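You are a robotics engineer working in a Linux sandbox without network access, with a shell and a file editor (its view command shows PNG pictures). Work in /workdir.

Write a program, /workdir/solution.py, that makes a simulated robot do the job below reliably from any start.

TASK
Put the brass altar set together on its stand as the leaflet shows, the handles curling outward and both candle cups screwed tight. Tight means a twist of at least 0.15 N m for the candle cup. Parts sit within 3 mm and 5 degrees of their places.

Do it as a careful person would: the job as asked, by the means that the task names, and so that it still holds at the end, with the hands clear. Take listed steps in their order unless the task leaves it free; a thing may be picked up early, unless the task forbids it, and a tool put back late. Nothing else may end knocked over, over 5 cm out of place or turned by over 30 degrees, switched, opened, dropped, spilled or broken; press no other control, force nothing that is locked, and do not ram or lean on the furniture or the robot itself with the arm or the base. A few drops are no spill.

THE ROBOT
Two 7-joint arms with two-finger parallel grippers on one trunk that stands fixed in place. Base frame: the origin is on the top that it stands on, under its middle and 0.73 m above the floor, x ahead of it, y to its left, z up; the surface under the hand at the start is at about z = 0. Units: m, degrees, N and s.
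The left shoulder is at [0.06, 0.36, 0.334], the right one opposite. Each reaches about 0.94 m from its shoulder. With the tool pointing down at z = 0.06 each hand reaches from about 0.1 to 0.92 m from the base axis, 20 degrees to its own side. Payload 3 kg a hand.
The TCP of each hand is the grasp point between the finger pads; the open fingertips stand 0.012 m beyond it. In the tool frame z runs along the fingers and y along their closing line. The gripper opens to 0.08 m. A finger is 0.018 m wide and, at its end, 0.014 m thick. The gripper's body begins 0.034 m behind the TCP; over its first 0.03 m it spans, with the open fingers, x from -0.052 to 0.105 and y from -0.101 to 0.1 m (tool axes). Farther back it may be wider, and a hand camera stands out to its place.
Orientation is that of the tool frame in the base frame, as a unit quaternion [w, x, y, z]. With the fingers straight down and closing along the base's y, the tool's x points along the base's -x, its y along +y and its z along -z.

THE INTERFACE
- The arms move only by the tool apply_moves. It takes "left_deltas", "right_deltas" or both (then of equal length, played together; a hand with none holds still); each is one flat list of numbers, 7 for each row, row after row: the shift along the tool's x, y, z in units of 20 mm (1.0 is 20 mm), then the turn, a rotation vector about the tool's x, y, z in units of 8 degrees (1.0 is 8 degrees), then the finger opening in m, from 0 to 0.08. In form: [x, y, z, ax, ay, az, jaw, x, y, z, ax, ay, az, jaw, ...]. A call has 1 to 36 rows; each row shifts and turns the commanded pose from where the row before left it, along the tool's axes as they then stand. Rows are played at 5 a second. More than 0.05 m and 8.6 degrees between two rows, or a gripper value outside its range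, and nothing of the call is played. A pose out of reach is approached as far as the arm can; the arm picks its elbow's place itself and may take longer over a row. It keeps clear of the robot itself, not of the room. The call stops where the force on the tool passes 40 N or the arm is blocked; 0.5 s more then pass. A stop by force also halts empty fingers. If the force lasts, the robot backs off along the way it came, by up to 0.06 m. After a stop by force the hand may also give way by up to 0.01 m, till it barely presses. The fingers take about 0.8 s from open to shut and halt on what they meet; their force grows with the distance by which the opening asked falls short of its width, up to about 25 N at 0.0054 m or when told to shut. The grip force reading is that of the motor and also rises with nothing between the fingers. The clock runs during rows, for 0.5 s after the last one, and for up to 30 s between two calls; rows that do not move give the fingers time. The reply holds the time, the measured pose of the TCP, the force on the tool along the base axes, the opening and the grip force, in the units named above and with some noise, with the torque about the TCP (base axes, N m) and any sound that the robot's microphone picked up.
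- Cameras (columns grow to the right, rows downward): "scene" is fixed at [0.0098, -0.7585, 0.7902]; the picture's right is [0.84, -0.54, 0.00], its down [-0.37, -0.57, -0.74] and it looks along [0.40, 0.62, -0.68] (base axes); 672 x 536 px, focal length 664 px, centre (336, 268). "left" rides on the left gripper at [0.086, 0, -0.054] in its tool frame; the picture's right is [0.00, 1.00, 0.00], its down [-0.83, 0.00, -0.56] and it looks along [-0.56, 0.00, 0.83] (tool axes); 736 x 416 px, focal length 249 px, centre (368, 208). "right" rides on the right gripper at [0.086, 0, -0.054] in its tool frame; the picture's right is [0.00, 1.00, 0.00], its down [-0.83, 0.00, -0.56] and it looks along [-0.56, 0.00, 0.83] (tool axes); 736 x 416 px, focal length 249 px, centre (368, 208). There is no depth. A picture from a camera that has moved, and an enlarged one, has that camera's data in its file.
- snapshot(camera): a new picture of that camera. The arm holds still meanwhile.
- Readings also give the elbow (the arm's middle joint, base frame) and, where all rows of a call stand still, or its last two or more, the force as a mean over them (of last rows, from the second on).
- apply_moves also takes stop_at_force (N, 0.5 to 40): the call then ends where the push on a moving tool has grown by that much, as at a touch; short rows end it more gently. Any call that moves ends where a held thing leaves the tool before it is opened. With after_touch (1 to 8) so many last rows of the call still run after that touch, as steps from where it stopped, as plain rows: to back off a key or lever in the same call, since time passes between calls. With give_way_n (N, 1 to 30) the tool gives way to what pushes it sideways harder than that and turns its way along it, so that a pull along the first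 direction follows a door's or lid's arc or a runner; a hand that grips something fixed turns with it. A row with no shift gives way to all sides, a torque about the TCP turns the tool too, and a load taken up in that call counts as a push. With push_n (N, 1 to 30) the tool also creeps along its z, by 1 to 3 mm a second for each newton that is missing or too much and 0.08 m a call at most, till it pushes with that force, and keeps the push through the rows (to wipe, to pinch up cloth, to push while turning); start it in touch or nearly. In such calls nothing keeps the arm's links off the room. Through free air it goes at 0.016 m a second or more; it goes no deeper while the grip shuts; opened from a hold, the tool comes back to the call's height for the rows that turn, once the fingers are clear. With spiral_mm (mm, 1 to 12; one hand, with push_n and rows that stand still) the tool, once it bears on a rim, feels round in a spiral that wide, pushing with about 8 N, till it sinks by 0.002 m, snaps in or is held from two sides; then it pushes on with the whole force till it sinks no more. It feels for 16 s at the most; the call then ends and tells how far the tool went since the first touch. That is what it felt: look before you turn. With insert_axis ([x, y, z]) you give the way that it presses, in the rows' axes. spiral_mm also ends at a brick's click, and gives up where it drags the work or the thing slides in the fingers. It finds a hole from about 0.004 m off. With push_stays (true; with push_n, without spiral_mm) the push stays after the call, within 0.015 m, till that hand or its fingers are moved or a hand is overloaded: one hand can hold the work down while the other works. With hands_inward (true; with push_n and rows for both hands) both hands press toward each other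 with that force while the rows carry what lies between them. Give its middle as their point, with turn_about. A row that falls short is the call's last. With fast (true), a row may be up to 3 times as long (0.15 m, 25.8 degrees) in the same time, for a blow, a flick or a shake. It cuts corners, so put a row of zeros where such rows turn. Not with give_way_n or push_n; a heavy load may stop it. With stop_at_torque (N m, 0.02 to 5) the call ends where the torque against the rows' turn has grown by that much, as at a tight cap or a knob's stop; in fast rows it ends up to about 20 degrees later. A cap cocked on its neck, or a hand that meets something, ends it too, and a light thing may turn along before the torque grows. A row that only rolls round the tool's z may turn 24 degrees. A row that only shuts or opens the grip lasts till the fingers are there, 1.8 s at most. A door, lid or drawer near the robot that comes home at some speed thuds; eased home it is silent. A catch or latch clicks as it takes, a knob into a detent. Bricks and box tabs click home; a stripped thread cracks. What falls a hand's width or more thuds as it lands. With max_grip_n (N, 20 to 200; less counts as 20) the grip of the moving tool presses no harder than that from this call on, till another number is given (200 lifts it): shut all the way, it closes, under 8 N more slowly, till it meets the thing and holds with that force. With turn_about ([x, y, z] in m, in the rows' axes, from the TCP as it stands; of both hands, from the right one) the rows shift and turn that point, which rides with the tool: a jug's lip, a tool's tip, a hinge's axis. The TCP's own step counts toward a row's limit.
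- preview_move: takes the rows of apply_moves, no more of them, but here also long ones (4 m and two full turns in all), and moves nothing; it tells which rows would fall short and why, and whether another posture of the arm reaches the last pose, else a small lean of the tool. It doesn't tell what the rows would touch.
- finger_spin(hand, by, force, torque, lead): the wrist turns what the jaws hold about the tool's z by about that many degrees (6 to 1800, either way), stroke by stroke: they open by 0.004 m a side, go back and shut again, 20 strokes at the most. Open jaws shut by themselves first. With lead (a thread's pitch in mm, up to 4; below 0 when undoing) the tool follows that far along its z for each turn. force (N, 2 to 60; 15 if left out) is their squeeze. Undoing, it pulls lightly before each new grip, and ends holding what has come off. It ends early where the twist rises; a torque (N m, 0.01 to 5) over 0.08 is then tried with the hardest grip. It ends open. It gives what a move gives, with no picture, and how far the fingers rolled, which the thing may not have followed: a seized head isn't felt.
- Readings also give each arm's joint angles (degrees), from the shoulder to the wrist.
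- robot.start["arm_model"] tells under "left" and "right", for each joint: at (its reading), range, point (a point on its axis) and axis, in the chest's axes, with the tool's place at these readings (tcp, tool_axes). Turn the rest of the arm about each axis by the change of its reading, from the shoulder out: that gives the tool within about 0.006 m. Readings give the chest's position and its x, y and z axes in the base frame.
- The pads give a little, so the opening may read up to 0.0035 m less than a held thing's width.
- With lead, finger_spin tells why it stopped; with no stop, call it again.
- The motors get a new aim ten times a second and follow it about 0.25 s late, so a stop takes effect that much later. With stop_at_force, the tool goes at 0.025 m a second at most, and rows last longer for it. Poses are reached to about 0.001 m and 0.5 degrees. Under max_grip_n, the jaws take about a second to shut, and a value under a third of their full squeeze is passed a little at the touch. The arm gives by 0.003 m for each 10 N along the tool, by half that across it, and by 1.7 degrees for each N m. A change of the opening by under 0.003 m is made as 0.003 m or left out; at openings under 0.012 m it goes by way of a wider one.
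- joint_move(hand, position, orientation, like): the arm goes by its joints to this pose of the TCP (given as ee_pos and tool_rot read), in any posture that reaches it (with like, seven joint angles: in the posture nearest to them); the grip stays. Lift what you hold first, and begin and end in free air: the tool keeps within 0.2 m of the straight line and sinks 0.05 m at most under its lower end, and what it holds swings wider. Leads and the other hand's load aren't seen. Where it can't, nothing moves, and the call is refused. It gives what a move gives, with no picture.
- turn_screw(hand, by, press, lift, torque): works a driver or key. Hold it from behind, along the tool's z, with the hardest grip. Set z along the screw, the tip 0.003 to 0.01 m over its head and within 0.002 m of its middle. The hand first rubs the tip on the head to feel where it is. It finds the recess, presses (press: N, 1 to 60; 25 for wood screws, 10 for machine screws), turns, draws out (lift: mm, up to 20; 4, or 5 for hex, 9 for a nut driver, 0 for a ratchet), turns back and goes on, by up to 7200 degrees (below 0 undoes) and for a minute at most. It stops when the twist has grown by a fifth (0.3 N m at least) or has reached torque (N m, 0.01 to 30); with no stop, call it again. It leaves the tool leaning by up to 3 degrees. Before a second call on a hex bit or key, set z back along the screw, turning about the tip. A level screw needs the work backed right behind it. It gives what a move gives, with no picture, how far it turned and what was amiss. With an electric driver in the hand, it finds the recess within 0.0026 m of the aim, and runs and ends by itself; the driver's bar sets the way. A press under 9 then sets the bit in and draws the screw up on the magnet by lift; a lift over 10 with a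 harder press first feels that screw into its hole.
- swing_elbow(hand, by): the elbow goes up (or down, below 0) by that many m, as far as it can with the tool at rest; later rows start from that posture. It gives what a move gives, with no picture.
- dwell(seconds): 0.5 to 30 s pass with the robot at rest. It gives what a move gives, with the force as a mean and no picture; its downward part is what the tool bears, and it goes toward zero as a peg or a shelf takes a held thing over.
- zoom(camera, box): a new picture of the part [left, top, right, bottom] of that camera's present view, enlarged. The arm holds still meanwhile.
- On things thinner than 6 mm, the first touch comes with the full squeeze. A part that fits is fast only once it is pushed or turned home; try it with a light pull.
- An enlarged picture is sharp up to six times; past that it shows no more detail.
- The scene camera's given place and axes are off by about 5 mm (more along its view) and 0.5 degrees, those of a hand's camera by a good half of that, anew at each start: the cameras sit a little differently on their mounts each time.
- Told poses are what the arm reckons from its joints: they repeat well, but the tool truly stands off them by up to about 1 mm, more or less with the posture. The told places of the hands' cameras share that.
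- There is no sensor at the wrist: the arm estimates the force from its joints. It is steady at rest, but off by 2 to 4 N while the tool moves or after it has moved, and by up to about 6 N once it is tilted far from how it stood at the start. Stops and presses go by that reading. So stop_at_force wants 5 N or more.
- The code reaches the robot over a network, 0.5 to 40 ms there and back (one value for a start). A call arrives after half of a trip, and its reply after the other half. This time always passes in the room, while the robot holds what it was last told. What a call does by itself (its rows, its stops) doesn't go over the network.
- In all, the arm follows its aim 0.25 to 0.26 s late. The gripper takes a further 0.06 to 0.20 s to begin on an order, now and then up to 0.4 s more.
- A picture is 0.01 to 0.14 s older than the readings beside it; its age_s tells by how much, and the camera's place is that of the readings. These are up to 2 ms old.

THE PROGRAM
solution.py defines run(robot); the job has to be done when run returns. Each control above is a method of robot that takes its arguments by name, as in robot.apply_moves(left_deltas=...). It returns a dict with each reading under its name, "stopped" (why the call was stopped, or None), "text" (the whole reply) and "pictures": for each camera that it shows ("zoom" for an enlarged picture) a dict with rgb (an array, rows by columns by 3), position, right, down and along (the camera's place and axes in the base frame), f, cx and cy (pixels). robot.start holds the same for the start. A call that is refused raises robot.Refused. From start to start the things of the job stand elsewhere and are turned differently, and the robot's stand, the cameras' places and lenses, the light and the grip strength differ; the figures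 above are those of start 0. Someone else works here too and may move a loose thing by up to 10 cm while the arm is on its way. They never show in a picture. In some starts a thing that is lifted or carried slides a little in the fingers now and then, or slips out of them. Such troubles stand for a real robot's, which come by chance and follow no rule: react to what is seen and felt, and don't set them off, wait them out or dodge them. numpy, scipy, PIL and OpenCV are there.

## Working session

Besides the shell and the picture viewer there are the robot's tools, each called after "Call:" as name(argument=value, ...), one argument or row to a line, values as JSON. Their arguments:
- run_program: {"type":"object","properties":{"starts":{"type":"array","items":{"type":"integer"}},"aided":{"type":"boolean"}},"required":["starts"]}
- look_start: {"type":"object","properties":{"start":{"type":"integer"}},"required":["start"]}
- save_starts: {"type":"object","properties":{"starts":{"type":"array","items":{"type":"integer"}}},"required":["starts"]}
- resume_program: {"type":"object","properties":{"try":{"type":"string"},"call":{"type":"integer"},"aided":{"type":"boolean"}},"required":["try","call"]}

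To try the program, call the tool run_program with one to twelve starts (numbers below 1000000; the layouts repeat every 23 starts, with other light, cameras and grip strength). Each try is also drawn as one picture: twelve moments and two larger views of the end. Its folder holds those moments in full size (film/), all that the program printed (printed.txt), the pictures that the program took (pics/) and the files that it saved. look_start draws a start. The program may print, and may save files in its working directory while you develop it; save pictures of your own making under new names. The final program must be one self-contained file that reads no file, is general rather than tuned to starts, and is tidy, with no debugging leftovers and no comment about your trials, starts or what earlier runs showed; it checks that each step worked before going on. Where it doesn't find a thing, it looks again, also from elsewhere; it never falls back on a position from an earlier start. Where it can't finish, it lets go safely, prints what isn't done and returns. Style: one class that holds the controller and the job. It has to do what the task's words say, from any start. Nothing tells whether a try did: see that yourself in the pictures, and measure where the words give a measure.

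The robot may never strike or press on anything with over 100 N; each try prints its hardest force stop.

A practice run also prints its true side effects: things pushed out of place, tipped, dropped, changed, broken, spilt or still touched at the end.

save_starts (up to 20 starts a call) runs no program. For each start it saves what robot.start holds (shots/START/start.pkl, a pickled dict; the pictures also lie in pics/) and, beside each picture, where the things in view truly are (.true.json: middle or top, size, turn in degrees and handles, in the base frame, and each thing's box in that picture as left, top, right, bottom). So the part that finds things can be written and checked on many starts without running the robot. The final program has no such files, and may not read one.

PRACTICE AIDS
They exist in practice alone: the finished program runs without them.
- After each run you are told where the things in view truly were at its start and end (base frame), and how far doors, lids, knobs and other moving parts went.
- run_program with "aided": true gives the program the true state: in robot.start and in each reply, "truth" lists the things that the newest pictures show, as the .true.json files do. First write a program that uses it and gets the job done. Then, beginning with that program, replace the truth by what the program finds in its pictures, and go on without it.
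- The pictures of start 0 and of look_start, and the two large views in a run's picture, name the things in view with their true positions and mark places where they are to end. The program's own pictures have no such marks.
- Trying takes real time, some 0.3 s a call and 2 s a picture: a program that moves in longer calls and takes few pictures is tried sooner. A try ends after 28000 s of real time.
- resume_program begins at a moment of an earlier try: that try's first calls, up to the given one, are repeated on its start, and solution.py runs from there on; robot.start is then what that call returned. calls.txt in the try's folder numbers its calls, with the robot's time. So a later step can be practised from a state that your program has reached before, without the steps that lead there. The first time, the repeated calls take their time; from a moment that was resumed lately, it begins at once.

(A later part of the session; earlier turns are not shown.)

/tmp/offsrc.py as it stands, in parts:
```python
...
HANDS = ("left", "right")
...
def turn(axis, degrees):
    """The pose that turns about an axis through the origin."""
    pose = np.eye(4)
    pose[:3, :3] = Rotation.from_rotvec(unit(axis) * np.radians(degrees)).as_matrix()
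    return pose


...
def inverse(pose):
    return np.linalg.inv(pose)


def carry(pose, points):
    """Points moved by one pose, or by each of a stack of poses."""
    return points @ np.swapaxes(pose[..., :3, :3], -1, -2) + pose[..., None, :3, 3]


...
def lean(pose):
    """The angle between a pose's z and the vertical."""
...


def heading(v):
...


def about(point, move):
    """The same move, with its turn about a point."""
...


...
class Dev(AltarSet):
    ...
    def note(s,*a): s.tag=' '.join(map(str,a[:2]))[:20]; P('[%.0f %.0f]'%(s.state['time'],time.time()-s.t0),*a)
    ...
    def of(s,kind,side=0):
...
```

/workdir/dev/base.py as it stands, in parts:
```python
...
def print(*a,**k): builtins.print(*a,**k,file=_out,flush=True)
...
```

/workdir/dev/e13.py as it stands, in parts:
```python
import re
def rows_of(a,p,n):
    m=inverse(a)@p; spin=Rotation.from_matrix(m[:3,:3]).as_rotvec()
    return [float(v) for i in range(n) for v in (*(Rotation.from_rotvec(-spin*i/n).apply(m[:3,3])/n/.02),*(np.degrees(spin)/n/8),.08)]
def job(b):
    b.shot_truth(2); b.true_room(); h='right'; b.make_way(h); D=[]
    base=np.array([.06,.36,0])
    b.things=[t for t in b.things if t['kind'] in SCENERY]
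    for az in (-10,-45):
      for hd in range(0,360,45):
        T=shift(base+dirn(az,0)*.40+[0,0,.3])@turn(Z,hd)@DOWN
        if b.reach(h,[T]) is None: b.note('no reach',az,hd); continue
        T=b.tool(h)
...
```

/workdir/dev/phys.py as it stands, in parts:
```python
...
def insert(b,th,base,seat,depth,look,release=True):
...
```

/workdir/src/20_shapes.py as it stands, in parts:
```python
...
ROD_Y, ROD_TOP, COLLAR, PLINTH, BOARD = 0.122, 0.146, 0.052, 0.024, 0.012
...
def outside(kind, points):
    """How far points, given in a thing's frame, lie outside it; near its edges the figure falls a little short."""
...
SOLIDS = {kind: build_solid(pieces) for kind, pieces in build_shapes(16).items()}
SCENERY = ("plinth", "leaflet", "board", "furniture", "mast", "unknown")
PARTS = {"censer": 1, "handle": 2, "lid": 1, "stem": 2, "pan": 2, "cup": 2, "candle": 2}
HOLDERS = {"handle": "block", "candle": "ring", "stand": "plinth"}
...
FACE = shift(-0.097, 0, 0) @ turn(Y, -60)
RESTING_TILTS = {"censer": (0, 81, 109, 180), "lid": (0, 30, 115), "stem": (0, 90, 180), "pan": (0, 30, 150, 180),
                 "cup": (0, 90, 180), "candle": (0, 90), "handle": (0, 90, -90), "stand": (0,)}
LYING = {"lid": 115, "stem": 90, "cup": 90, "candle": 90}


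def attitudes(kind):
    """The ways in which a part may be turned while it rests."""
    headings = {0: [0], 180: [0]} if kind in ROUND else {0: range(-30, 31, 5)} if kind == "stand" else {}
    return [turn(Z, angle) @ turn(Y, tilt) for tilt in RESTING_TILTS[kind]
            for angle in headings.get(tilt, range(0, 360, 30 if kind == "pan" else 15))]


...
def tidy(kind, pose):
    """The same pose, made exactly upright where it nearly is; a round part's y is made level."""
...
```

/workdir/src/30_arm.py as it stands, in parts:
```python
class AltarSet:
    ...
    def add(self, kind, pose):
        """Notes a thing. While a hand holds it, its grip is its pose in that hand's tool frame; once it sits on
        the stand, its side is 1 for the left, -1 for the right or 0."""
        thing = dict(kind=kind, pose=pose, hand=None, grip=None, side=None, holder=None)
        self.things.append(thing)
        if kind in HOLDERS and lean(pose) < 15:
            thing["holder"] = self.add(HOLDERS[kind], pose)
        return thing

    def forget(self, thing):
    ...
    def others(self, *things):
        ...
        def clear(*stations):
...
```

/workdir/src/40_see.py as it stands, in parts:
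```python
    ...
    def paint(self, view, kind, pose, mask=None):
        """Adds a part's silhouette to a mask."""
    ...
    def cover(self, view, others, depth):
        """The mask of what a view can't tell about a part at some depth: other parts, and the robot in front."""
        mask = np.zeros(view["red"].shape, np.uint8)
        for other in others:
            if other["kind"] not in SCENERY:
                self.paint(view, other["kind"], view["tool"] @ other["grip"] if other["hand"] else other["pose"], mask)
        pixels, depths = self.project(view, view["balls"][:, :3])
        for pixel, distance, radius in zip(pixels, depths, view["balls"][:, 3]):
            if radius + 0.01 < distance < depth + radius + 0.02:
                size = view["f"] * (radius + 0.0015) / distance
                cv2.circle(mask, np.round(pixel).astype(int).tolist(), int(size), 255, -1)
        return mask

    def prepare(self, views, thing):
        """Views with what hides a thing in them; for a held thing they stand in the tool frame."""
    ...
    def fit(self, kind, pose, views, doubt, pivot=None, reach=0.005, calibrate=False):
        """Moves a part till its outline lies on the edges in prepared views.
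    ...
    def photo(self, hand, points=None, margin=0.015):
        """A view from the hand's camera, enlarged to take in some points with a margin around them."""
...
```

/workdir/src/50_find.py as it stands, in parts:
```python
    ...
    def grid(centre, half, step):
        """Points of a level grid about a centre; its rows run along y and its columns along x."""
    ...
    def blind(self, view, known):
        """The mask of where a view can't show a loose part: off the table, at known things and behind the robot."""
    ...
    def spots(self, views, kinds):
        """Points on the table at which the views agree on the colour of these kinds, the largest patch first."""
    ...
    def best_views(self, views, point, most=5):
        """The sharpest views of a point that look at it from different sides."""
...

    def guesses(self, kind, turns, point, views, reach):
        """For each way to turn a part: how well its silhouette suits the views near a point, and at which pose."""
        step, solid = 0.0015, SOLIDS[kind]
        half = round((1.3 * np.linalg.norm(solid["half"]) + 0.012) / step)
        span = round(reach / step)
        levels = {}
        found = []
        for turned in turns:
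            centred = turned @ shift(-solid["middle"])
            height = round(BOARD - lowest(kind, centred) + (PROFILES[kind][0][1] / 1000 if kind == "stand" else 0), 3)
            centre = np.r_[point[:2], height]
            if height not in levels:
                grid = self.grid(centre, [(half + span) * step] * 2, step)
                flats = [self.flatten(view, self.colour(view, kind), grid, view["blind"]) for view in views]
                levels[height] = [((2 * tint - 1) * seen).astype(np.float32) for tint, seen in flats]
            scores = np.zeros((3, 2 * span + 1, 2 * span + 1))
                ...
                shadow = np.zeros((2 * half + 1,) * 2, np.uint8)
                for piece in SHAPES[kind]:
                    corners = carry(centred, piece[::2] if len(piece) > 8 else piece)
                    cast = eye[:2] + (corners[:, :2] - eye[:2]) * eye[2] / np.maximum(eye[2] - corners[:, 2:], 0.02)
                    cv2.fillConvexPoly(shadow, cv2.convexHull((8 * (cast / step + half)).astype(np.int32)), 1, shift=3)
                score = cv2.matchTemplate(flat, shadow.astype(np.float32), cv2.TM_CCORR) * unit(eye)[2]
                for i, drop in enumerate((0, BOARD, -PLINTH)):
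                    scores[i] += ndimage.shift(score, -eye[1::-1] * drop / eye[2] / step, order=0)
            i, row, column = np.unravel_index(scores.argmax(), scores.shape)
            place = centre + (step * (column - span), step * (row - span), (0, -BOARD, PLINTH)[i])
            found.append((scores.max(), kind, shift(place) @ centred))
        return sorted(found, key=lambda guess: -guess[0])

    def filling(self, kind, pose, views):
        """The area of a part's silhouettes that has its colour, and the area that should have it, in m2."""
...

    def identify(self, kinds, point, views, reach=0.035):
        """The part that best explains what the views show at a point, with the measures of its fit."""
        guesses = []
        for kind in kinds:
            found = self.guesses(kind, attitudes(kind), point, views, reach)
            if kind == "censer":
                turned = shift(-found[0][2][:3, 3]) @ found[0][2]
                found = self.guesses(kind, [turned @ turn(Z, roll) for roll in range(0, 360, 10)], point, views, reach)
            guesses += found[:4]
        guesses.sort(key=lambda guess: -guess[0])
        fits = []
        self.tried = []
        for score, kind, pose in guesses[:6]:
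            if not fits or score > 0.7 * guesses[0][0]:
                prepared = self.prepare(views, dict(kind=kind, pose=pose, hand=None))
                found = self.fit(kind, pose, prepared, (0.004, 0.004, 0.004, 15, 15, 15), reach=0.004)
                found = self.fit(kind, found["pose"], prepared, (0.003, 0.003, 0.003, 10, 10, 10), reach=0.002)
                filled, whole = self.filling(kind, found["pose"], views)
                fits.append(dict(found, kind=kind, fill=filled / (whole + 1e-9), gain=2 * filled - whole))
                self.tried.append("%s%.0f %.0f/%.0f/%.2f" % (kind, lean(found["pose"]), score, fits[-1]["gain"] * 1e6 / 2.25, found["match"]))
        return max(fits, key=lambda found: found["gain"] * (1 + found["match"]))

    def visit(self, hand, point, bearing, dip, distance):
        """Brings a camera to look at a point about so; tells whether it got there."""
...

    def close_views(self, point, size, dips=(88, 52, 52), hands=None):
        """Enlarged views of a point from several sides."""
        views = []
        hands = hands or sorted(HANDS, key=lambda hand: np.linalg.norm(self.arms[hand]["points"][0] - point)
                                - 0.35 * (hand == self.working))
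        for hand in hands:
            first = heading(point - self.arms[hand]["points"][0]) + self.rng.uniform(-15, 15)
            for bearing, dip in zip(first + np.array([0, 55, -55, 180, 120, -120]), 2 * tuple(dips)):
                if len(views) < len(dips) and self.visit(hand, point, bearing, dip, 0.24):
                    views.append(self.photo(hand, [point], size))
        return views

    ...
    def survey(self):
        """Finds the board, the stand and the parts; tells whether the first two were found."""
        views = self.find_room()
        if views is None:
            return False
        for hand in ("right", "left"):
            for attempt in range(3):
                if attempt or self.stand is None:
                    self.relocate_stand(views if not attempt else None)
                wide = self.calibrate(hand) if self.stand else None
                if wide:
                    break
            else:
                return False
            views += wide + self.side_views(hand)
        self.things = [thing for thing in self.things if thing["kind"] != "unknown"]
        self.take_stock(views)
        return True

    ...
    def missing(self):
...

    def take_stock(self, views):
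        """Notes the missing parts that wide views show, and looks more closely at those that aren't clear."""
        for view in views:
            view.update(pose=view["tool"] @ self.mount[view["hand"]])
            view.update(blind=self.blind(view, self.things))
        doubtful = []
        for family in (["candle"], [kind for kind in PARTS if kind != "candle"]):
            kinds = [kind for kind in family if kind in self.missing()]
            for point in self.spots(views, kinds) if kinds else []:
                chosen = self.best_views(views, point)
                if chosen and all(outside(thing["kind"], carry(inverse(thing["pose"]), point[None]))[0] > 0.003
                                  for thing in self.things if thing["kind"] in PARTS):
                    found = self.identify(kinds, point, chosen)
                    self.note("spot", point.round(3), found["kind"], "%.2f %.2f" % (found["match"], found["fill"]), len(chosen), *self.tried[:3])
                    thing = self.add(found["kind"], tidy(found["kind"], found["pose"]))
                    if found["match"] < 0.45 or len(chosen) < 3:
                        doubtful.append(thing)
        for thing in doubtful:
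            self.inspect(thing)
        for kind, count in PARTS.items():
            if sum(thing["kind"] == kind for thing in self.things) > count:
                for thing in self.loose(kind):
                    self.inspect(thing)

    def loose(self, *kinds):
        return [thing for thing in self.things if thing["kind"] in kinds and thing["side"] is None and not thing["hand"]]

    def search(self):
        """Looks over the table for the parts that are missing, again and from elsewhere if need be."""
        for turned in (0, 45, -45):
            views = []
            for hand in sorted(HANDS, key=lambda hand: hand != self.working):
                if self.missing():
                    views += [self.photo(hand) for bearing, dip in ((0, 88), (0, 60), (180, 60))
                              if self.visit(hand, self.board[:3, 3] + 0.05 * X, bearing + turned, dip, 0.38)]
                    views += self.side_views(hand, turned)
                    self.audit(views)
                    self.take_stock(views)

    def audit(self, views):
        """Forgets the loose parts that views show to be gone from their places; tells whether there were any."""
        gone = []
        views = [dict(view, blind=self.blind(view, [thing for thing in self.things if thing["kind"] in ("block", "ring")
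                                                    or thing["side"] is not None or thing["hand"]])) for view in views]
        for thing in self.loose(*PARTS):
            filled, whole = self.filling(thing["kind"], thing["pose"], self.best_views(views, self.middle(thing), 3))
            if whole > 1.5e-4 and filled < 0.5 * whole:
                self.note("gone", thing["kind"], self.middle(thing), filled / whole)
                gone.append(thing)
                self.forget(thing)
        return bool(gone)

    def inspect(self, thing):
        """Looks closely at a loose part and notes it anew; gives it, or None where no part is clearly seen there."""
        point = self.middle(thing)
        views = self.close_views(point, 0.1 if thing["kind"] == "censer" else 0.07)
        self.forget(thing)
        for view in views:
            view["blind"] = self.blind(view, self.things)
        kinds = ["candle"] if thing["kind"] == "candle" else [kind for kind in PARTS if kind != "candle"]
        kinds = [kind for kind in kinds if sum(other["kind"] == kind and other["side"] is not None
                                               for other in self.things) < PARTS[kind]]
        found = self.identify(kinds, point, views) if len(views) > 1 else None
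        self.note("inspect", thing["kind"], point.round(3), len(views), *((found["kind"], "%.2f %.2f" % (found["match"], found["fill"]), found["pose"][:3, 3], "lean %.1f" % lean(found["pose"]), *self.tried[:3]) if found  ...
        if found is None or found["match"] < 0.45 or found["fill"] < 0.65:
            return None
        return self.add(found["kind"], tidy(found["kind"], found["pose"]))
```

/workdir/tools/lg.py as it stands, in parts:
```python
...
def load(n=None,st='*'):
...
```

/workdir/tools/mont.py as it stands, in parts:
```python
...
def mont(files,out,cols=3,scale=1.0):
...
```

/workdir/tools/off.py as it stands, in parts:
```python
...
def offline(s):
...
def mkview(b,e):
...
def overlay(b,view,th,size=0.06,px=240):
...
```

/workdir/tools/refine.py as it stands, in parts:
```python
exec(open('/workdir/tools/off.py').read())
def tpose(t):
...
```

View /workdir/pics/m1.png

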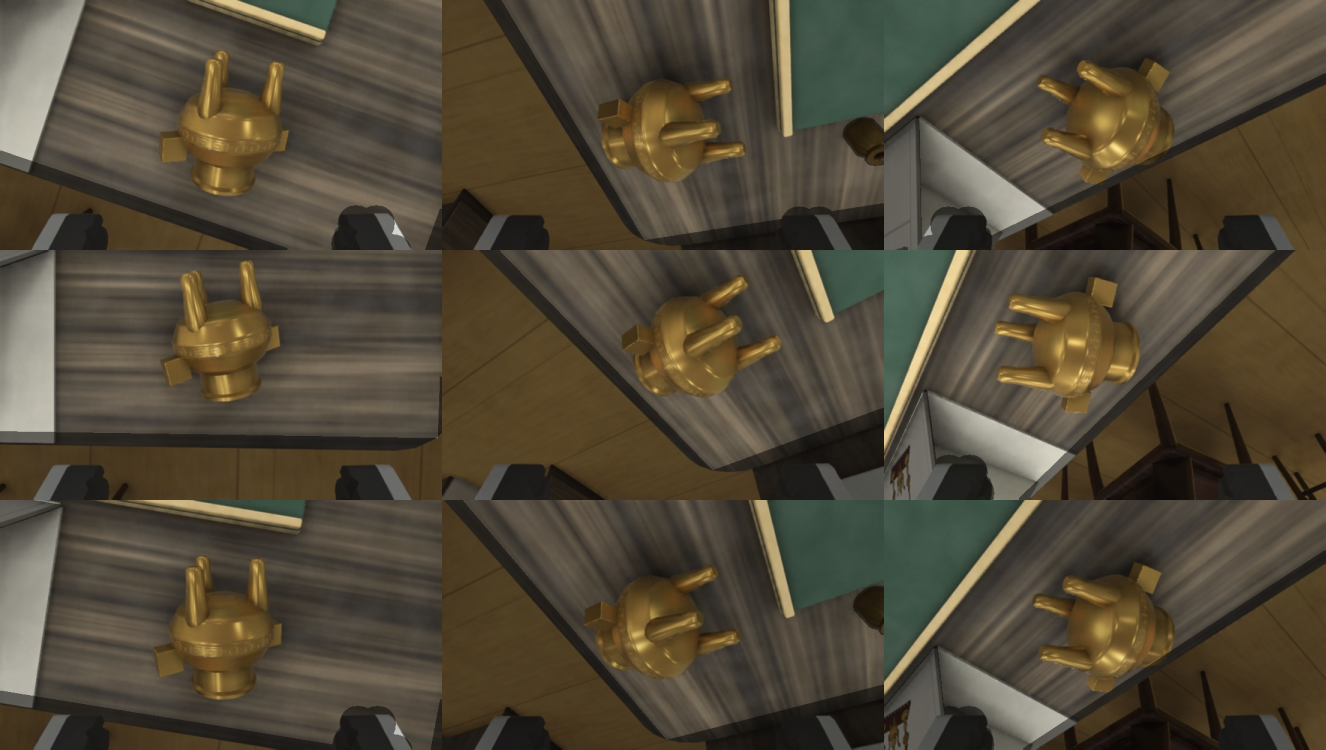

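```bash
cd /workdir && python3 tools/lg.py 23 4 655 680 3 .6; python3 - <<'E'
import sys; sys.path.insert(0,'/workdir/tools')
from lg import *
L=load(23,4)
print([t for t in L[-1]['truth'] if 'handle' in t['name']])
print([k for k in L[-1]['read']])
E
```

```text
[{'name': 'censer handle', 'centre': [0.335, 0.047, 0.13], 'size': [0.029, 0.006, 0.07], 'yaw': 90.0, 'tilt': 0, 'foot_top_z': [0.095, 0.165]}, {'name': 'censer handle', 'centre': [0.427, 0.045, 0.025], 'size': [0.029, 0.006, 0.07], 'yaw': -6.0, 'tilt': 90, 'foot_top_z': [0.012, 0.037]}]
['stopped', 'time', 'left_ee_pos', 'left_tool_rot', 'left_force', 'left_torque', 'left_grip_width', 'left_grasp_force', 'left_joint angles', 'left_elbow', 'right_ee_pos', 'right_tool_rot', 'right_force', 'right_torque', 'right_grip_width', 'right_grasp_force', 'right_joint angles', 'right_elbow', 'chest position', 'chest axes']
```

View /workdir/pics/m1.png

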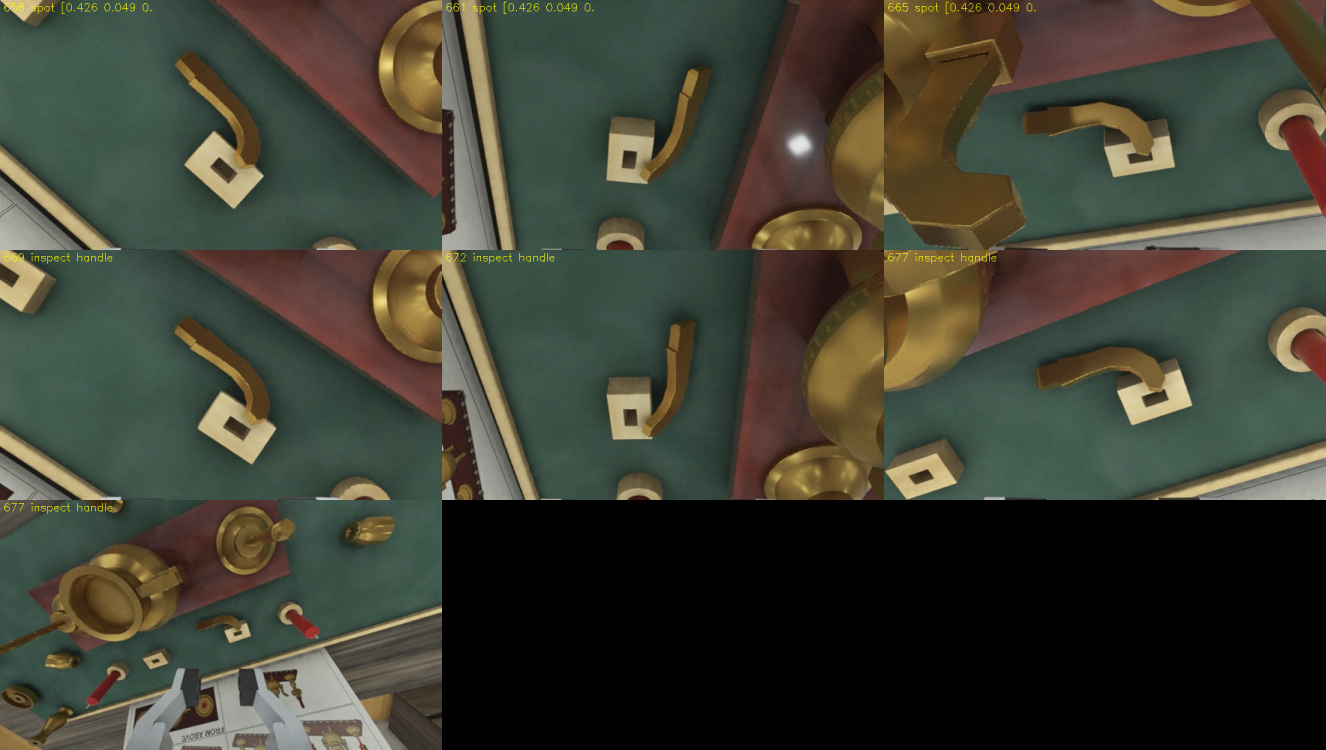

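```bash
cd /workdir && cat >> tools/off.py <<'E'
def replay(run,start,t):
    """Dev object in the state it had at robot time t, and the run's pictures"""
    b=offline(start); L=load(run,start)
    S=pickle.load(open(glob.glob('/workdir/runs/%03d_start%d'%(run,start))[0]+'/snaps.pkl','rb'))
    vars(b).update(pickle.loads([x for x in S if x[0]<=t][-1][1]))
    for th in b.things: th.setdefault('doubtful',False)
    b.state=[e for e in L if e['read']['time']<=t+.6][-1]['read']
    return b,L
def between(b,L,t0,t1):
    st=b.state; V=[mkview(b,e) for e in L if t0<=e['read']['time']<=t1]; b.state=st; return V
E
cat > /tmp/t22.py <<'E'
exec(open('/workdir/tools/off.py').read())
ims=[]
for run,s,t,t0,t1,k,side in ((23,9,386,374,384.2,'stem',-1),(23,2,476,462,473.4,'stem',1)):
    b,L=replay(run,s,t); th=b.of(k,side)
    for v in between(b,L,t0,t1)[:3]: ims.append(overlay(b,v,th,0.04,420))
mont(ims,'/workdir/pics/m1.png',3,1)
E
python3 /tmp/t22.py
```

```text
(no output)
```

View /workdir/pics/m1.png

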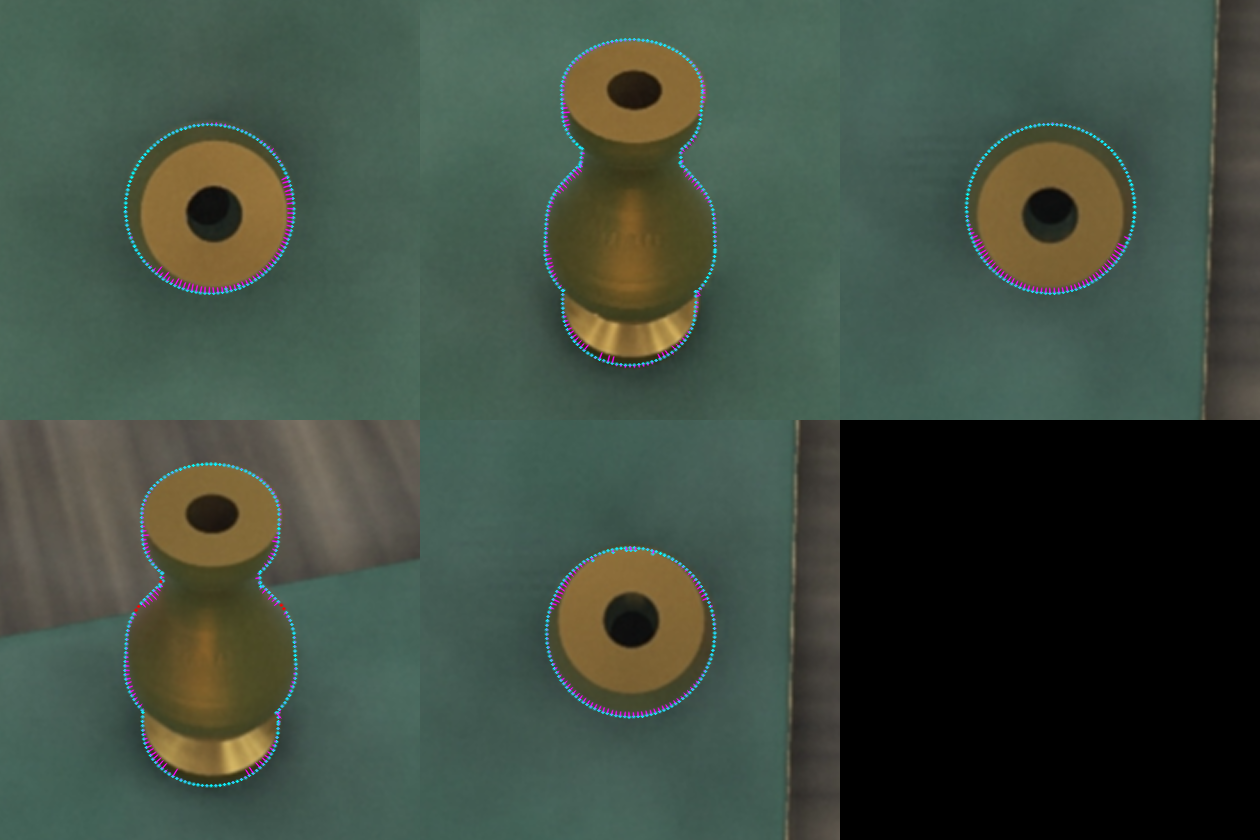

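```bash
cd /workdir && python3 - <<'E'
import re
def sub(path,old,new,cnt=1):
    s=open(path).read(); assert s.count(old)>=1,(path,old); s=s.replace(old,new) if cnt==0 else s.replace(old,new,cnt); open(path,'w').write(s)
def method(path,name,new):
    s=open(path).read()
    m=re.search(r'(    @staticmethod\n)?    def %s\(.*?(?=\n    (?:@staticmethod|def |# ---)|\Z)'%name,s,re.S); assert m,name
    open(path,'w').write(s[:m.start()]+(new.strip('\n')+'\n' if new else '')+s[m.end()+(0 if new else 1):])
open('tools/ed.py','w').write('''import re
def sub(path,old,new):
    path='/workdir/src/'+path; s=open(path).read(); assert s.count(old)==1,(path,s.count(old),old); open(path,'w').write(s.replace(old,new))
def method(path,name,new):
    path='/workdir/src/'+path; s=open(path).read()
    m=re.search(r'(    @staticmethod\\n)?    def %s\\(.*?(?=\\n    (?:@staticmethod|def |# ---)|\\Z)'%name,s,re.S); assert m,name
    open(path,'w').write(s[:m.start()]+(new.strip('\\n')+'\\n' if new else '')+s[m.end()+(0 if new else 1):])
''')
E
python3 - <<'E'
import sys; sys.path.insert(0,'/workdir/tools')
from ed import *
sub('20_shapes.py','''RESTING_TILTS = {"censer": (0, 81, 109, 180), "lid": (0, 30, 115), "stem": (0, 90, 180), "pan": (0, 30, 150, 180),
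                 "cup": (0, 90, 180), "candle": (0, 90), "handle": (0, 90, -90), "stand": (0,)}
''','''RESTING_TILTS = {"censer": (0, 81, 109, 180), "lid": (0, 30, 115), "stem": (0, 90, 180), "pan": (0, 30, 150, 180),
                 "cup": (0, 90, 180), "candle": (0, 70, 90), "handle": (0, 90), "stand": (0,)}
RESTING_ROLLS = {("censer", 109): (-30, 0, 30, 150, 180, 210), ("handle", 90): (-45, 0, 45, 135, 180, 225)}
''')
sub('20_shapes.py','''    return [turn(Z, angle) @ turn(Y, tilt) for tilt in RESTING_TILTS[kind]
            for angle in''','''    return [turn(Z, angle) @ turn(Y, tilt) @ turn(Z, roll) for tilt in RESTING_TILTS[kind]
            for roll in RESTING_ROLLS.get((kind, tilt), [0])
            for angle in''')
sub('30_arm.py','side=None, holder=None)','side=None, holder=None, doubtful=False)')
sub('40_see.py','''            if other["kind"] not in SCENERY:''','''            if other["kind"] not in SCENERY and not other["doubtful"]:''')
sub('50_find.py','''        levels = {}
        found = []
''','''        places = self.grid(np.r_[point[:2], BOARD - 0.001], [span * step] * 2, step)
        barred = np.zeros((3, *places.shape[:2]), bool)
        barred[0] = outside("board", carry(inverse(self.board), places)) > 0.025
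        barred[1] = (np.abs(carry(inverse(self.board), places)[..., :2] - (0.04, 0)) < (0.135, 0.405)).all(2)
        barred[2] = kind == "stand" or outside("plinth", carry(inverse(self.stand["pose"]), places)) > 0.01
        levels = {}
        found = []
''')
sub('50_find.py','''            i, row, column = np.unravel''','''            scores[barred] = -np.inf
            i, row, column = np.unravel''')
method('50_find.py','identify','''
    def trial(self, kind, pose, views):
        """The fit of a guess, with the share of its silhouettes that has its colour and what it is worth."""
        prepared = self.prepare(views, dict(kind=kind, pose=pose, hand=None))
        found = self.fit(kind, pose, prepared, (0.004, 0.004, 0.004, 15, 15, 15), reach=0.004)
        found = self.fit(kind, found["pose"], prepared, (0.003, 0.003, 0.003, 10, 10, 10), reach=0.002)
        filled, whole = self.filling(kind, found["pose"], views)
        self.tried.append((-(2 * filled - whole) * (0.3 + found["match"]), "%s%.0f %.0f/%.2f" % (kind, lean(found["pose"]), (2 * filled - whole) * 1e6 / 2.25, found["match"])))
        return dict(found, kind=kind, fill=filled / (whole + 1e-9), worth=(2 * filled - whole) * (0.3 + found["match"]))

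    def identify(self, kinds, point, views, reach=0.035):
        """The part that best explains what the views show at a point, with the measures of its fit."""
        guesses = [guess for kind in kinds for guess in self.guesses(kind, point, views, reach)[:4]]
        guesses.sort(key=lambda guess: -guess[0])
        self.tried = []
        fits = [self.trial(kind, pose, views) for i, (score, kind, pose) in enumerate(guesses[:7])
                if not i or score > 0.7 * guesses[0][0]]
        best = max(fits, key=lambda found: found["worth"])
        if best["match"] < 0.5 < best["fill"] or best["kind"] == "censer" and lean(best["pose"]) > 15:
            middle = SOLIDS[best["kind"]]["middle"]
            fits += [self.trial(best["kind"], best["pose"] @ about(middle, turn(axis, angle)), views)
                     for axis in (X, Y, Z) for angle in (-20, 20)]
        self.tried = [text for _, text in sorted(self.tried)]
        return max(fits, key=lambda found: found["worth"])
''')
sub('50_find.py','def guesses(self, kind, turns, point, views, reach):','def guesses(self, kind, point, views, reach):')
sub('50_find.py','for turned in turns:','for turned in attitudes(kind):')
method('50_find.py','close_views','''
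    def close_views(self, point, size, dips=(88, 52, 52), hands=None, turned=0):
        """Enlarged views of a point from several sides."""
        views = []
        hands = hands or sorted(HANDS, key=lambda hand: np.linalg.norm(self.arms[hand]["points"][0] - point)
                                - 0.35 * (hand == self.working))
        for hand in hands:
            first = heading(point - self.arms[hand]["points"][0]) + turned + self.rng.uniform(-15, 15)
            for bearing in first + np.array([0, 55, -55, 180, 120, -120]):
                if len(views) < len(dips) and self.visit(hand, point, bearing, dips[len(views)], 0.24):
                    views.append(self.photo(hand, [point], size))
        return views
''')
method('50_find.py','take_stock','''
    def take_stock(self, views):
        """Notes the missing parts that wide views show, and looks more closely at those that aren't clear."""
        for view in views:
            view.update(pose=view["tool"] @ self.mount[view["hand"]])
            view.update(blind=self.blind(view, self.things))
        for family in (["candle"], [kind for kind in PARTS if kind != "candle"]):
            kinds = [kind for kind in family if kind in self.missing()]
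            done = []
            while kinds and len(done) < 14:
                points = [point for point in self.spots(views, kinds) if self.best_views(views, point)
                          and all(np.linalg.norm(point - other) > 0.02 for other in done)]
                if not points:
                    break
                done.append(points[0])
                chosen = self.best_views(views, points[0])
                found = self.identify(kinds, points[0], chosen)
                self.note("spot", points[0].round(3), found["kind"], "%.2f %.2f" % (found["match"], found["fill"]), len(chosen), *self.tried[:3])
                thing = self.add(found["kind"], tidy(found["kind"], found["pose"]))
                thing["doubtful"] = found["match"] < 0.4 or len(chosen) < 3
                for view in views:
                    view["blind"] |= cv2.dilate(self.paint(view, thing["kind"], thing["pose"]), np.ones((5, 5), np.uint8))
        self.settle_doubts()
        for kind, count in PARTS.items():
            if sum(thing["kind"] == kind for thing in self.things) > count:
                for thing in self.loose(kind):
                    self.inspect(thing)

    def settle_doubts(self):
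        for thing in self.loose(*PARTS):
            if thing["doubtful"]:
                self.inspect(thing)
''')
method('50_find.py','audit','''
    def audit(self, views):
        """Casts doubt on the loose parts that views don't show in their places; tells whether there were any."""
        fixed = [thing for thing in self.things
                 if thing["kind"] in HOLDERS.values() or thing["side"] is not None or thing["hand"]]
        views = [dict(view, blind=self.blind(view, fixed)) for view in views]
        for thing in self.loose(*PARTS):
            filled, whole = self.filling(thing["kind"], thing["pose"], self.best_views(views, self.middle(thing), 3))
            if whole > 2e-4 and filled < 0.25 * whole:
                self.note("gone", thing["kind"], self.middle(thing), filled / whole)
                thing["doubtful"] = True
        return any(thing["doubtful"] for thing in self.things)
''')
method('50_find.py','inspect','''
    def inspect(self, thing):
        """Looks closely at a loose part and notes it anew; gives it, or None where no part is seen there."""
        thing["doubtful"] = True
        kinds = [kind for kind, count in PARTS.items() if (kind == "candle") == (thing["kind"] == "candle")
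                 and sum(other["kind"] == kind and other["side"] is not None for other in self.things) < count]
        point, views, found = self.middle(thing), [], dict(match=0, fill=0)
        for turned in (0, 90, -90):
            size = 0.1 if turned or thing["kind"] == "censer" else 0.07
            views = views[-3:] + self.close_views(point, size, turned=turned)
            for view in views:
                view["blind"] = self.blind(view, self.others(thing, thing["holder"]))
            if len(views) > 1:
                found = self.identify(kinds, point, views)
                self.note("inspect", thing["kind"], point.round(3), len(views), found["kind"], "%.2f %.2f" % (found["match"], found["fill"]), found["pose"][:3, 3], "lean %.1f" % lean(found["pose"]), *self.tried[:3])
                if found["match"] > 0.5 or found["fill"] < 0.4:
                    break
                point = self.middle(found)
        self.forget(thing)
        if found["match"] < 0.3 or found["fill"] < 0.6:
            return None
        return self.add(found["kind"], tidy(found["kind"], found["pose"]))
''')
sub('50_find.py','''                    self.audit(views)
''','''                    self.audit(views)
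                    self.settle_doubts()
''')
E
cat > /tmp/t23.py <<'E'
exec(open('/workdir/tools/off.py').read())
b,L=replay(22,21,400)
for ids in ((32,33,34),(35,36,37),(59,60,61)):
    V=[mkview(b,L[i]) for i in ids]
    for v in V: v['blind']=b.blind(v,b.things)
    t=time.time(); f=b.identify([k for k in PARTS if k!='candle'],np.array([.635,.515,.04]),V); print('%.1f'%(time.time()-t),f['pose'][:3,3],b.tried[:5])
V=[mkview(b,e) for e in L[:32] if e['pic']['f']<260]
b.things=[t for t in b.things if t['kind'] in SCENERY or t['kind']=='stand']
b.inspect=lambda t:print('inspect',t['kind'])
t=time.time(); b.take_stock(V); print(time.time()-t,b.missing())
b,L=replay(23,4,700); b.things=[t for t in b.things if not(t['kind']=='handle' and t['side'] is None)]
for t0,t1 in ((657,666),(668,677.2)):
    V=between(b,L,t0,t1)[:3]
    for v in V: v['blind']=b.blind(v,b.things)
    t=time.time(); f=b.identify([k for k in PARTS if k!='candle'],np.array([.427,.045,.02]),V); print('%.1f'%(time.time()-t),f['pose'][:3],b.tried[:5])
E
python3 /tmp/t23.py
```

```text
3.6 [0.581 0.508 0.057] ['censer109 6769/0.80', 'censer109 6769/0.80', 'censer109 6769/0.80', 'censer109 6768/0.80', 'censer109 6769/0.80']
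3.7 [0.581 0.508 0.057] ['censer109 7028/0.77', 'censer109 7028/0.77', 'censer109 7028/0.77', 'censer109 7029/0.77', 'censer109 7028/0.77']
3.7 [0.581 0.508 0.057] ['censer109 6867/0.79', 'censer109 6867/0.79', 'censer109 6867/0.79', 'censer109 6867/0.79', 'censer109 6867/0.79']
[112 14] spot [0.45  0.305 0.045] candle 0.78 0.66 5 candle1 846/0.78
[112 15] spot [ 0.45  -0.015  0.043] candle 0.75 0.70 5 candle0 1201/0.75
[112 19] spot [0.643 0.525 0.029] censer 0.68 0.92 3 censer109 8522/0.68 censer109 8475/0.68 censer109 8533/0.68
[112 24] spot [0.249 0.441 0.021] pan 0.63 0.94 5 pan2 6478/0.63 lid5 6035/0.60 pan178 5454/0.59
[112 29] spot [ 0.326 -0.152  0.022] lid 0.57 0.90 5 lid3 5462/0.57 pan4 4663/0.36 pan169 4279/0.38
[112 34] spot [ 0.484 -0.217  0.03 ] stem 0.72 0.86 5 stem1 3390/0.72 cup3 2470/0.52 cup173 1897/0.50
[112 39] spot [ 0.46  -0.296  0.017] pan 0.79 0.87 5 pan36 3296/0.79 pan36 3294/0.78 pan36 3291/0.78
[112 43] spot [0.294 0.354 0.032] stem 0.74 0.88 5 stem1 4013/0.74 cup6 2873/0.50 cup178 2239/0.46
[112 48] spot [0.456 0.602 0.018] cup 0.85 0.85 5 cup180 1653/0.85 cup2 1841/0.53 cup91 1449/0.44
[112 53] spot [ 0.392 -0.148  0.024] cup 0.50 0.85 5 cup92 2036/0.50 cup92 2051/0.49 cup93 2024/0.49
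[112 58] spot [0.451 0.07  0.041] handle 0.69 0.79 5 handle1 1185/0.69 handle1 1185/0.68 handle1 1184/0.68
[112 62] spot [0.451 0.22  0.042] handle 0.70 0.74 5 handle1 842/0.70 handle1 846/0.69
50.9316930770874 []
2.4 [[-0.712  0.694  0.102  0.419]
 [ 0.081 -0.063  0.995  0.012]
 [ 0.697  0.717 -0.012  0.021]] ['handle91 928/0.87', 'handle91 927/0.86', 'handle90 845/0.56', 'handle90 841/0.57']
2.5 [[-0.704  0.703  0.103  0.419]
 [ 0.079 -0.066  0.995  0.012]
 [ 0.706  0.709 -0.009  0.02 ]] ['handle91 976/0.93', 'handle90 977/0.92', 'handle90 934/0.69', 'handle91 914/0.66']
```

```bash
cd /workdir && cat > /tmp/t24.py <<'E'
exec(open('/workdir/tools/off.py').read())
for s in (2,4,9):
    b=offline(s); L=load(23,s)
    S=pickle.load(open('/workdir/runs/023_start%d/snaps.pkl'%s,'rb'))
    nominal=None
    for e in L:
        if e['cam'] and ('lifted' in e['tag'] or 'carry' in e['tag']):
            t=e['read']['time']; vars(b).update(pickle.loads([x for x in S if x[0]<t-.001][-1][1]))
            for th in b.things: th['doubtful']=False
            th=b.load[e['cam']]
            if th is None: continue
            if 'lifted' in e['tag']: nominal=th['grip']
            v=b.prepare([mkview(b,e)],th); piv=np.array([0,0,.003]); out=''
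            for d in ((.0003,.001,.0003,.5,.2,.5),(.001,.001,.001,1,3,1)):
                f=b.fit(th['kind'],nominal,v,d,piv); D=f['pose']@inverse(nominal)
                foot=(f['pose']-nominal)[:3,3]*1000
                out+=' | %.2f foot %s rot %s'%(f['match'],foot.round(1),Rotation.from_matrix(D[:3,:3]).as_rotvec(degrees=True).round(1))
            print(s,e['tag'][:10].ljust(10),th['kind'].ljust(6),f['count'],out)
E
python3 /tmp/t24.py
```

```text
2 170 lifted censer 390  | 0.73 foot [-0.1  0.6  0. ] rot [ 0.1 -0.  -0.1] | 0.74 foot [-0.6  0.6 -0. ] rot [ 0.  -0.4 -0. ]
2 177 carry  censer 237  | 0.84 foot [-0.2  0.6 -0. ] rot [-0.1 -0.   0. ] | 0.83 foot [-0.4  0.7  0. ] rot [-0.1 -0.  -0.2]
2 209 lifted handle 106  | 0.87 foot [-0.  0. -0.] rot [ 0. -0.  0.] | 1.00 foot [-2.3  0.  -0.3] rot [-0.  -2.4  0. ]
2 211 carry  handle 40  | 0.58 foot [0.  0.2 0. ] rot [ 0. -0.  0.] | 1.00 foot [-0.6  0.1  0.3] rot [ 0.1 -0.9  0. ]
2 255 lifted handle 161  | 0.78 foot [-0.   0.2  0. ] rot [-0.  0. -0.] | 0.98 foot [0.2 0.3 0.5] rot [-0.   0.1 -0.1]
2 258 carry  handle 60  | 0.71 foot [0.  0.3 0. ] rot [0. 0. 0.] | 0.97 foot [0.3 0.2 0.5] rot [0.1 0.2 0. ]
2 448 lifted lid    234  | 0.09 foot [0.  0.2 0. ] rot [-0. -0.  0.] | 0.78 foot [0.9 0.2 1.3] rot [-0.   0.3  0. ]
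2 454 carry  lid    137  | 0.12 foot [0.  0.1 0. ] rot [-0.  0.  0.] | 0.44 foot [1.1 0.1 0.6] rot [ 0.   0.3 -0. ]
2 498 lifted stem   129  | 0.25 foot [-0.   0.1 -0. ] rot [-0. -0. -0.] | 0.91 foot [-0.9  0.4 -1.1] rot [-0.2 -0.5 -0.1]
2 502 carry  stem   77  | 0.68 foot [-0.   0.1 -0. ] rot [-0. -0. -0.] | 0.90 foot [-0.1 -0.  -0.4] rot [0.1 0.1 0.1]
2 632 lifted stem   193  | 0.90 foot [-0.2 -0.1 -0.1] rot [ 0. -0.  0.] | 0.92 foot [-0.3 -0.1 -0.1] rot [ 0.1 -0.1 -0. ]
2 636 carry  stem   165  | 0.74 foot [-0.1 -0.2 -0.1] rot [ 0.1 -0.   0. ] | 0.72 foot [-0.7 -0.2 -0. ] rot [ 0.1 -0.5  0. ]
2 674 lifted pan    202  | 1.00 foot [-0.1  0.5 -0.1] rot [-0. -0. -0.] | 0.98 foot [-0.5  0.6  0. ] rot [-0.1  0.4 -0. ]
2 678 carry  pan    185  | 1.00 foot [-0.2  0.5 -0.1] rot [-0. -0. -0.] | 1.00 foot [-0.5  0.6  0. ] rot [-0.   0.5  0. ]
2 717 lifted pan    190  | 0.93 foot [-0.2  0.2 -0.2] rot [-0. -0. -0.] | 0.93 foot [-0.4  0.2 -0.2] rot [-0.   0.1  0. ]
2 721 carry  pan    140  | 0.99 foot [-0.2  0.3 -0.2] rot [-0. -0. -0.] | 0.99 foot [-0.3  0.3 -0.2] rot [-0.1  0.3 -0. ]
2 760 lifted cup    110  | 0.21 foot [-0.   0.1 -0. ] rot [-0. -0.  0.] | 0.92 foot [-0.1  0.4 -1.4] rot [-0.   1.2  0. ]
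2 767 carry  cup    87  | 0.25 foot [-0.   0.2 -0. ] rot [-0. -0.  0.] | 0.89 foot [-0.1  0.4 -1.3] rot [-0.1  0.9  0.1]
2 921 lifted cup    99  | 0.88 foot [-0.1 -0.3 -0.1] rot [-0. -0. -0.] | 0.87 foot [-0.3 -0.4  0.1] rot [ 0.  -0.7 -0. ]
2 929 carry  cup    91  | 0.67 foot [-0.1 -0.2 -0.1] rot [-0.  0. -0.] | 0.65 foot [-0.2 -0.3 -0.1] rot [ 0. -0. -0.]
2 1109 lifte candle 148  | 0.97 foot [ 0.1 -0.1  0.1] rot [0. 0. 0.] | 0.97 foot [ 0.1 -0.1  0.1] rot [ 0. -0.  0.]
2 1111 carry candle 128  | 0.96 foot [ 0.  -0.1  0. ] rot [0. 0. 0.] | 0.96 foot [ 0.7 -0.1  0.2] rot [0.  0.6 0. ]
2 1156 lifte candle 146  | 0.86 foot [-0.   0.5  0. ] rot [-0.2 -0.  -0.1] | 0.90 foot [-0.5  0.7 -0.1] rot [-0.5 -0.6 -0.1]
2 1160 carry candle 125  | 0.91 foot [-0.   0.5 -0. ] rot [-0.2  0.  -0. ] | 0.91 foot [ 0.1  0.6 -0.1] rot [-0.5  0.2 -0.1]
4 234 lifted censer 372  | 0.67 foot [0.2 0.4 0. ] rot [-0.1  0.   0.1] | 0.66 foot [ 0.4  0.3 -0. ] rot [-0.1  0.1  0.1]
4 242 carry  censer 242  | 0.79 foot [0.1 0.4 0.1] rot [-0.  0.  0.] | 0.78 foot [0.3 0.4 0. ] rot [-0.1  0.   0.1]
4 318 lifted handle 150  | 0.81 foot [-0.   0.1  0. ] rot [-0.1 -0.  -0. ] | 0.99 foot [-2.   0.2  0.5] rot [-0.1 -2.7 -0. ]
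4 320 carry  handle 38  | 0.45 foot [-0.  0.  0.] rot [ 0. -0.  0.] | 1.00 foot [-1.2  0.   0.7] rot [ 0. -2.  0.]
4 594 lifted handle 169  | 0.89 foot [0.  0.5 0.1] rot [ 0.1  0.  -0. ] | 0.91 foot [-0.1  0.5  0.2] rot [ 0.1 -0.1 -0.1]
4 601 carry  handle 58  | 0.97 foot [-0.   0.6  0. ] rot [ 0.1  0.  -0. ] | 0.97 foot [0.1 0.4 0. ] rot [ 0.3  0.1 -0.1]
9 176 lifted censer 400  | 0.79 foot [-0.3  0.  -0.2] rot [-0.1 -0.   0. ] | 0.79 foot [-0.4 -0.1 -0.3] rot [ 0.  -0.1  0. ]
9 181 carry  censer 253  | 0.84 foot [-0.3 -0.1 -0.2] rot [ 0.  -0.1  0. ] | 0.89 foot [-0.5 -0.2 -0.2] rot [ 0.1  0.  -0. ]
9 212 lifted handle 124  | 0.87 foot [-0.  -0.4  0. ] rot [ 0.1 -0.   0. ] | 0.98 foot [-2.  -0.5 -0.2] rot [ 0.2 -2.   0.1]
9 213 carry  handle 24  | 0.44 foot [ 0.  -0.1 -0. ] rot [-0. -0. -0.] | 0.46 foot [-0.  -0.1 -0. ] rot [-0. -0. -0.]
9 256 lifted handle 146  | 0.97 foot [-0.  -0.3  0. ] rot [ 0.1 -0.  -0. ] | 0.97 foot [-0.1 -0.3  0. ] rot [ 0.1  0.  -0.1]
9 258 carry  handle 53  | 0.94 foot [ 0.  -0.1  0. ] rot [-0. -0.  0.] | 0.94 foot [ 0.  -0.1  0. ] rot [-0. -0.  0.]
9 307 lifted lid    141  | 0.97 foot [-0.2  0.5 -0.2] rot [-0.  -0.1 -0. ] | 0.96 foot [-0.4  0.5 -0.4] rot [-0.1 -0.5 -0.1]
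9 313 carry  lid    56  | 0.61 foot [-0.   0.4 -0. ] rot [-0.1 -0.  -0. ] | 0.82 foot [-0.1  0.5 -0.4] rot [-0.1 -0.  -0. ]
9 360 lifted stem   203  | 0.86 foot [-0.3  0.  -0.2] rot [ 0.  -0.1  0. ] | 0.83 foot [-0.4  0.  -0.2] rot [ 0.  -0.1  0. ]
9 362 carry  stem   160  | 0.77 foot [-0.2  0.  -0.1] rot [-0. -0.  0.] | 0.82 foot [-0.4 -0.  -0.2] rot [ 0.1 -0.2  0. ]
9 401 lifted stem   125  | 0.72 foot [-0.  -0.1 -0. ] rot [-0. -0. -0.] | 0.91 foot [-0.8 -0.  -0.4] rot [-0.1 -0.8 -0.1]
9 404 carry  stem   72  | 0.92 foot [ 0.  0. -0.] rot [-0.  0. -0.] | 0.93 foot [0.4 0.  0.2] rot [-0.1  0.4 -0.1]
```

```bash
cd /workdir && cat > /tmp/t25.py <<'E'
exec(open('/workdir/tools/off.py').read())
ims=[]
for s,tt in ((2,209),(4,318),(4,320),(2,255),(9,256),(9,258)):
    b=offline(s); L=load(23,s)
    S=pickle.load(open('/workdir/runs/023_start%d/snaps.pkl'%s,'rb'))
    e=[e for e in L if e['tag'].startswith(str(tt))][0]
    t=e['read']['time']; t0=t if 'lifted' in e['tag'] else [x for x in L if 'lifted' in x['tag'] and x['read']['time']<t][-1]['read']['time']
    vars(b).update(pickle.loads([x for x in S if x[0]<t0-.001][-1][1]))
    for th in b.things: th['doubtful']=False
    th=b.load[e['cam']]; v=mkview(b,e); th.update(pose=v['tool']@th['grip'],hand=None)
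    ims.append(overlay(b,v,th,0.032,450))
mont(ims,'/workdir/pics/m1.png',3,1)
E
python3 /tmp/t25.py
```

```text
(no output)
```

View /workdir/pics/m1.png

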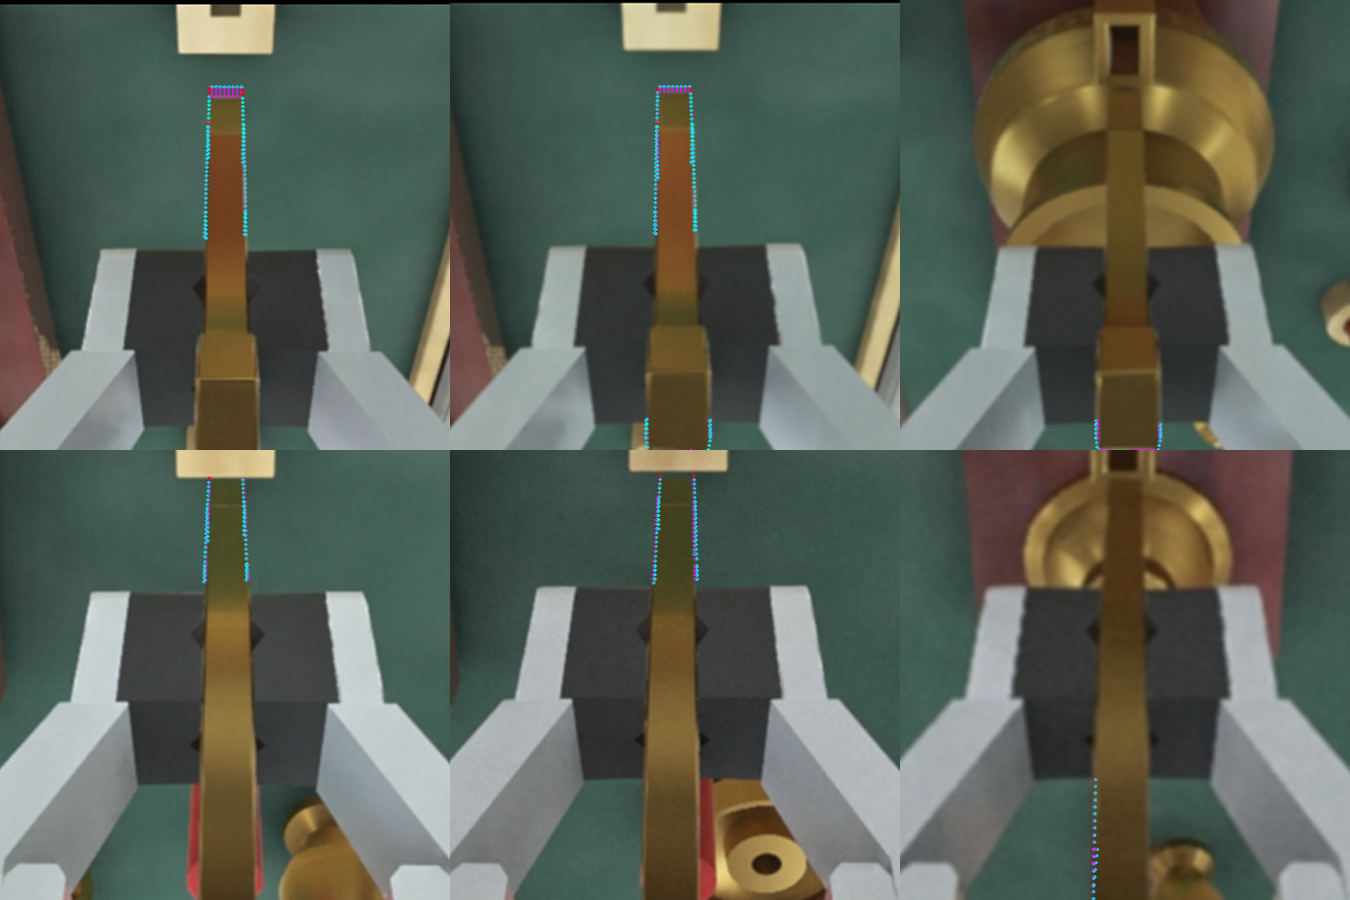

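```bash
cd /workdir && cat > /tmp/t26.py <<'E'
exec(open('/workdir/tools/off.py').read())
b,L=replay(23,4,700); b.things=[t for t in b.things if not(t['kind']=='handle' and t['side'] is None)]
V=between(b,L,657,677.2)[:6]
for v in V: v['blind']=b.blind(v,b.things)
f=b.identify(['handle'],np.array([.427,.045,.02]),V); th=b.add('handle',f['pose'])
mont([overlay(b,v,th,0.042,640) for v in (V[2],V[5],V[3],V[4])],'/workdir/pics/m1.png',2,1)
E
python3 /tmp/t26.py
```

```text
(no output)
```

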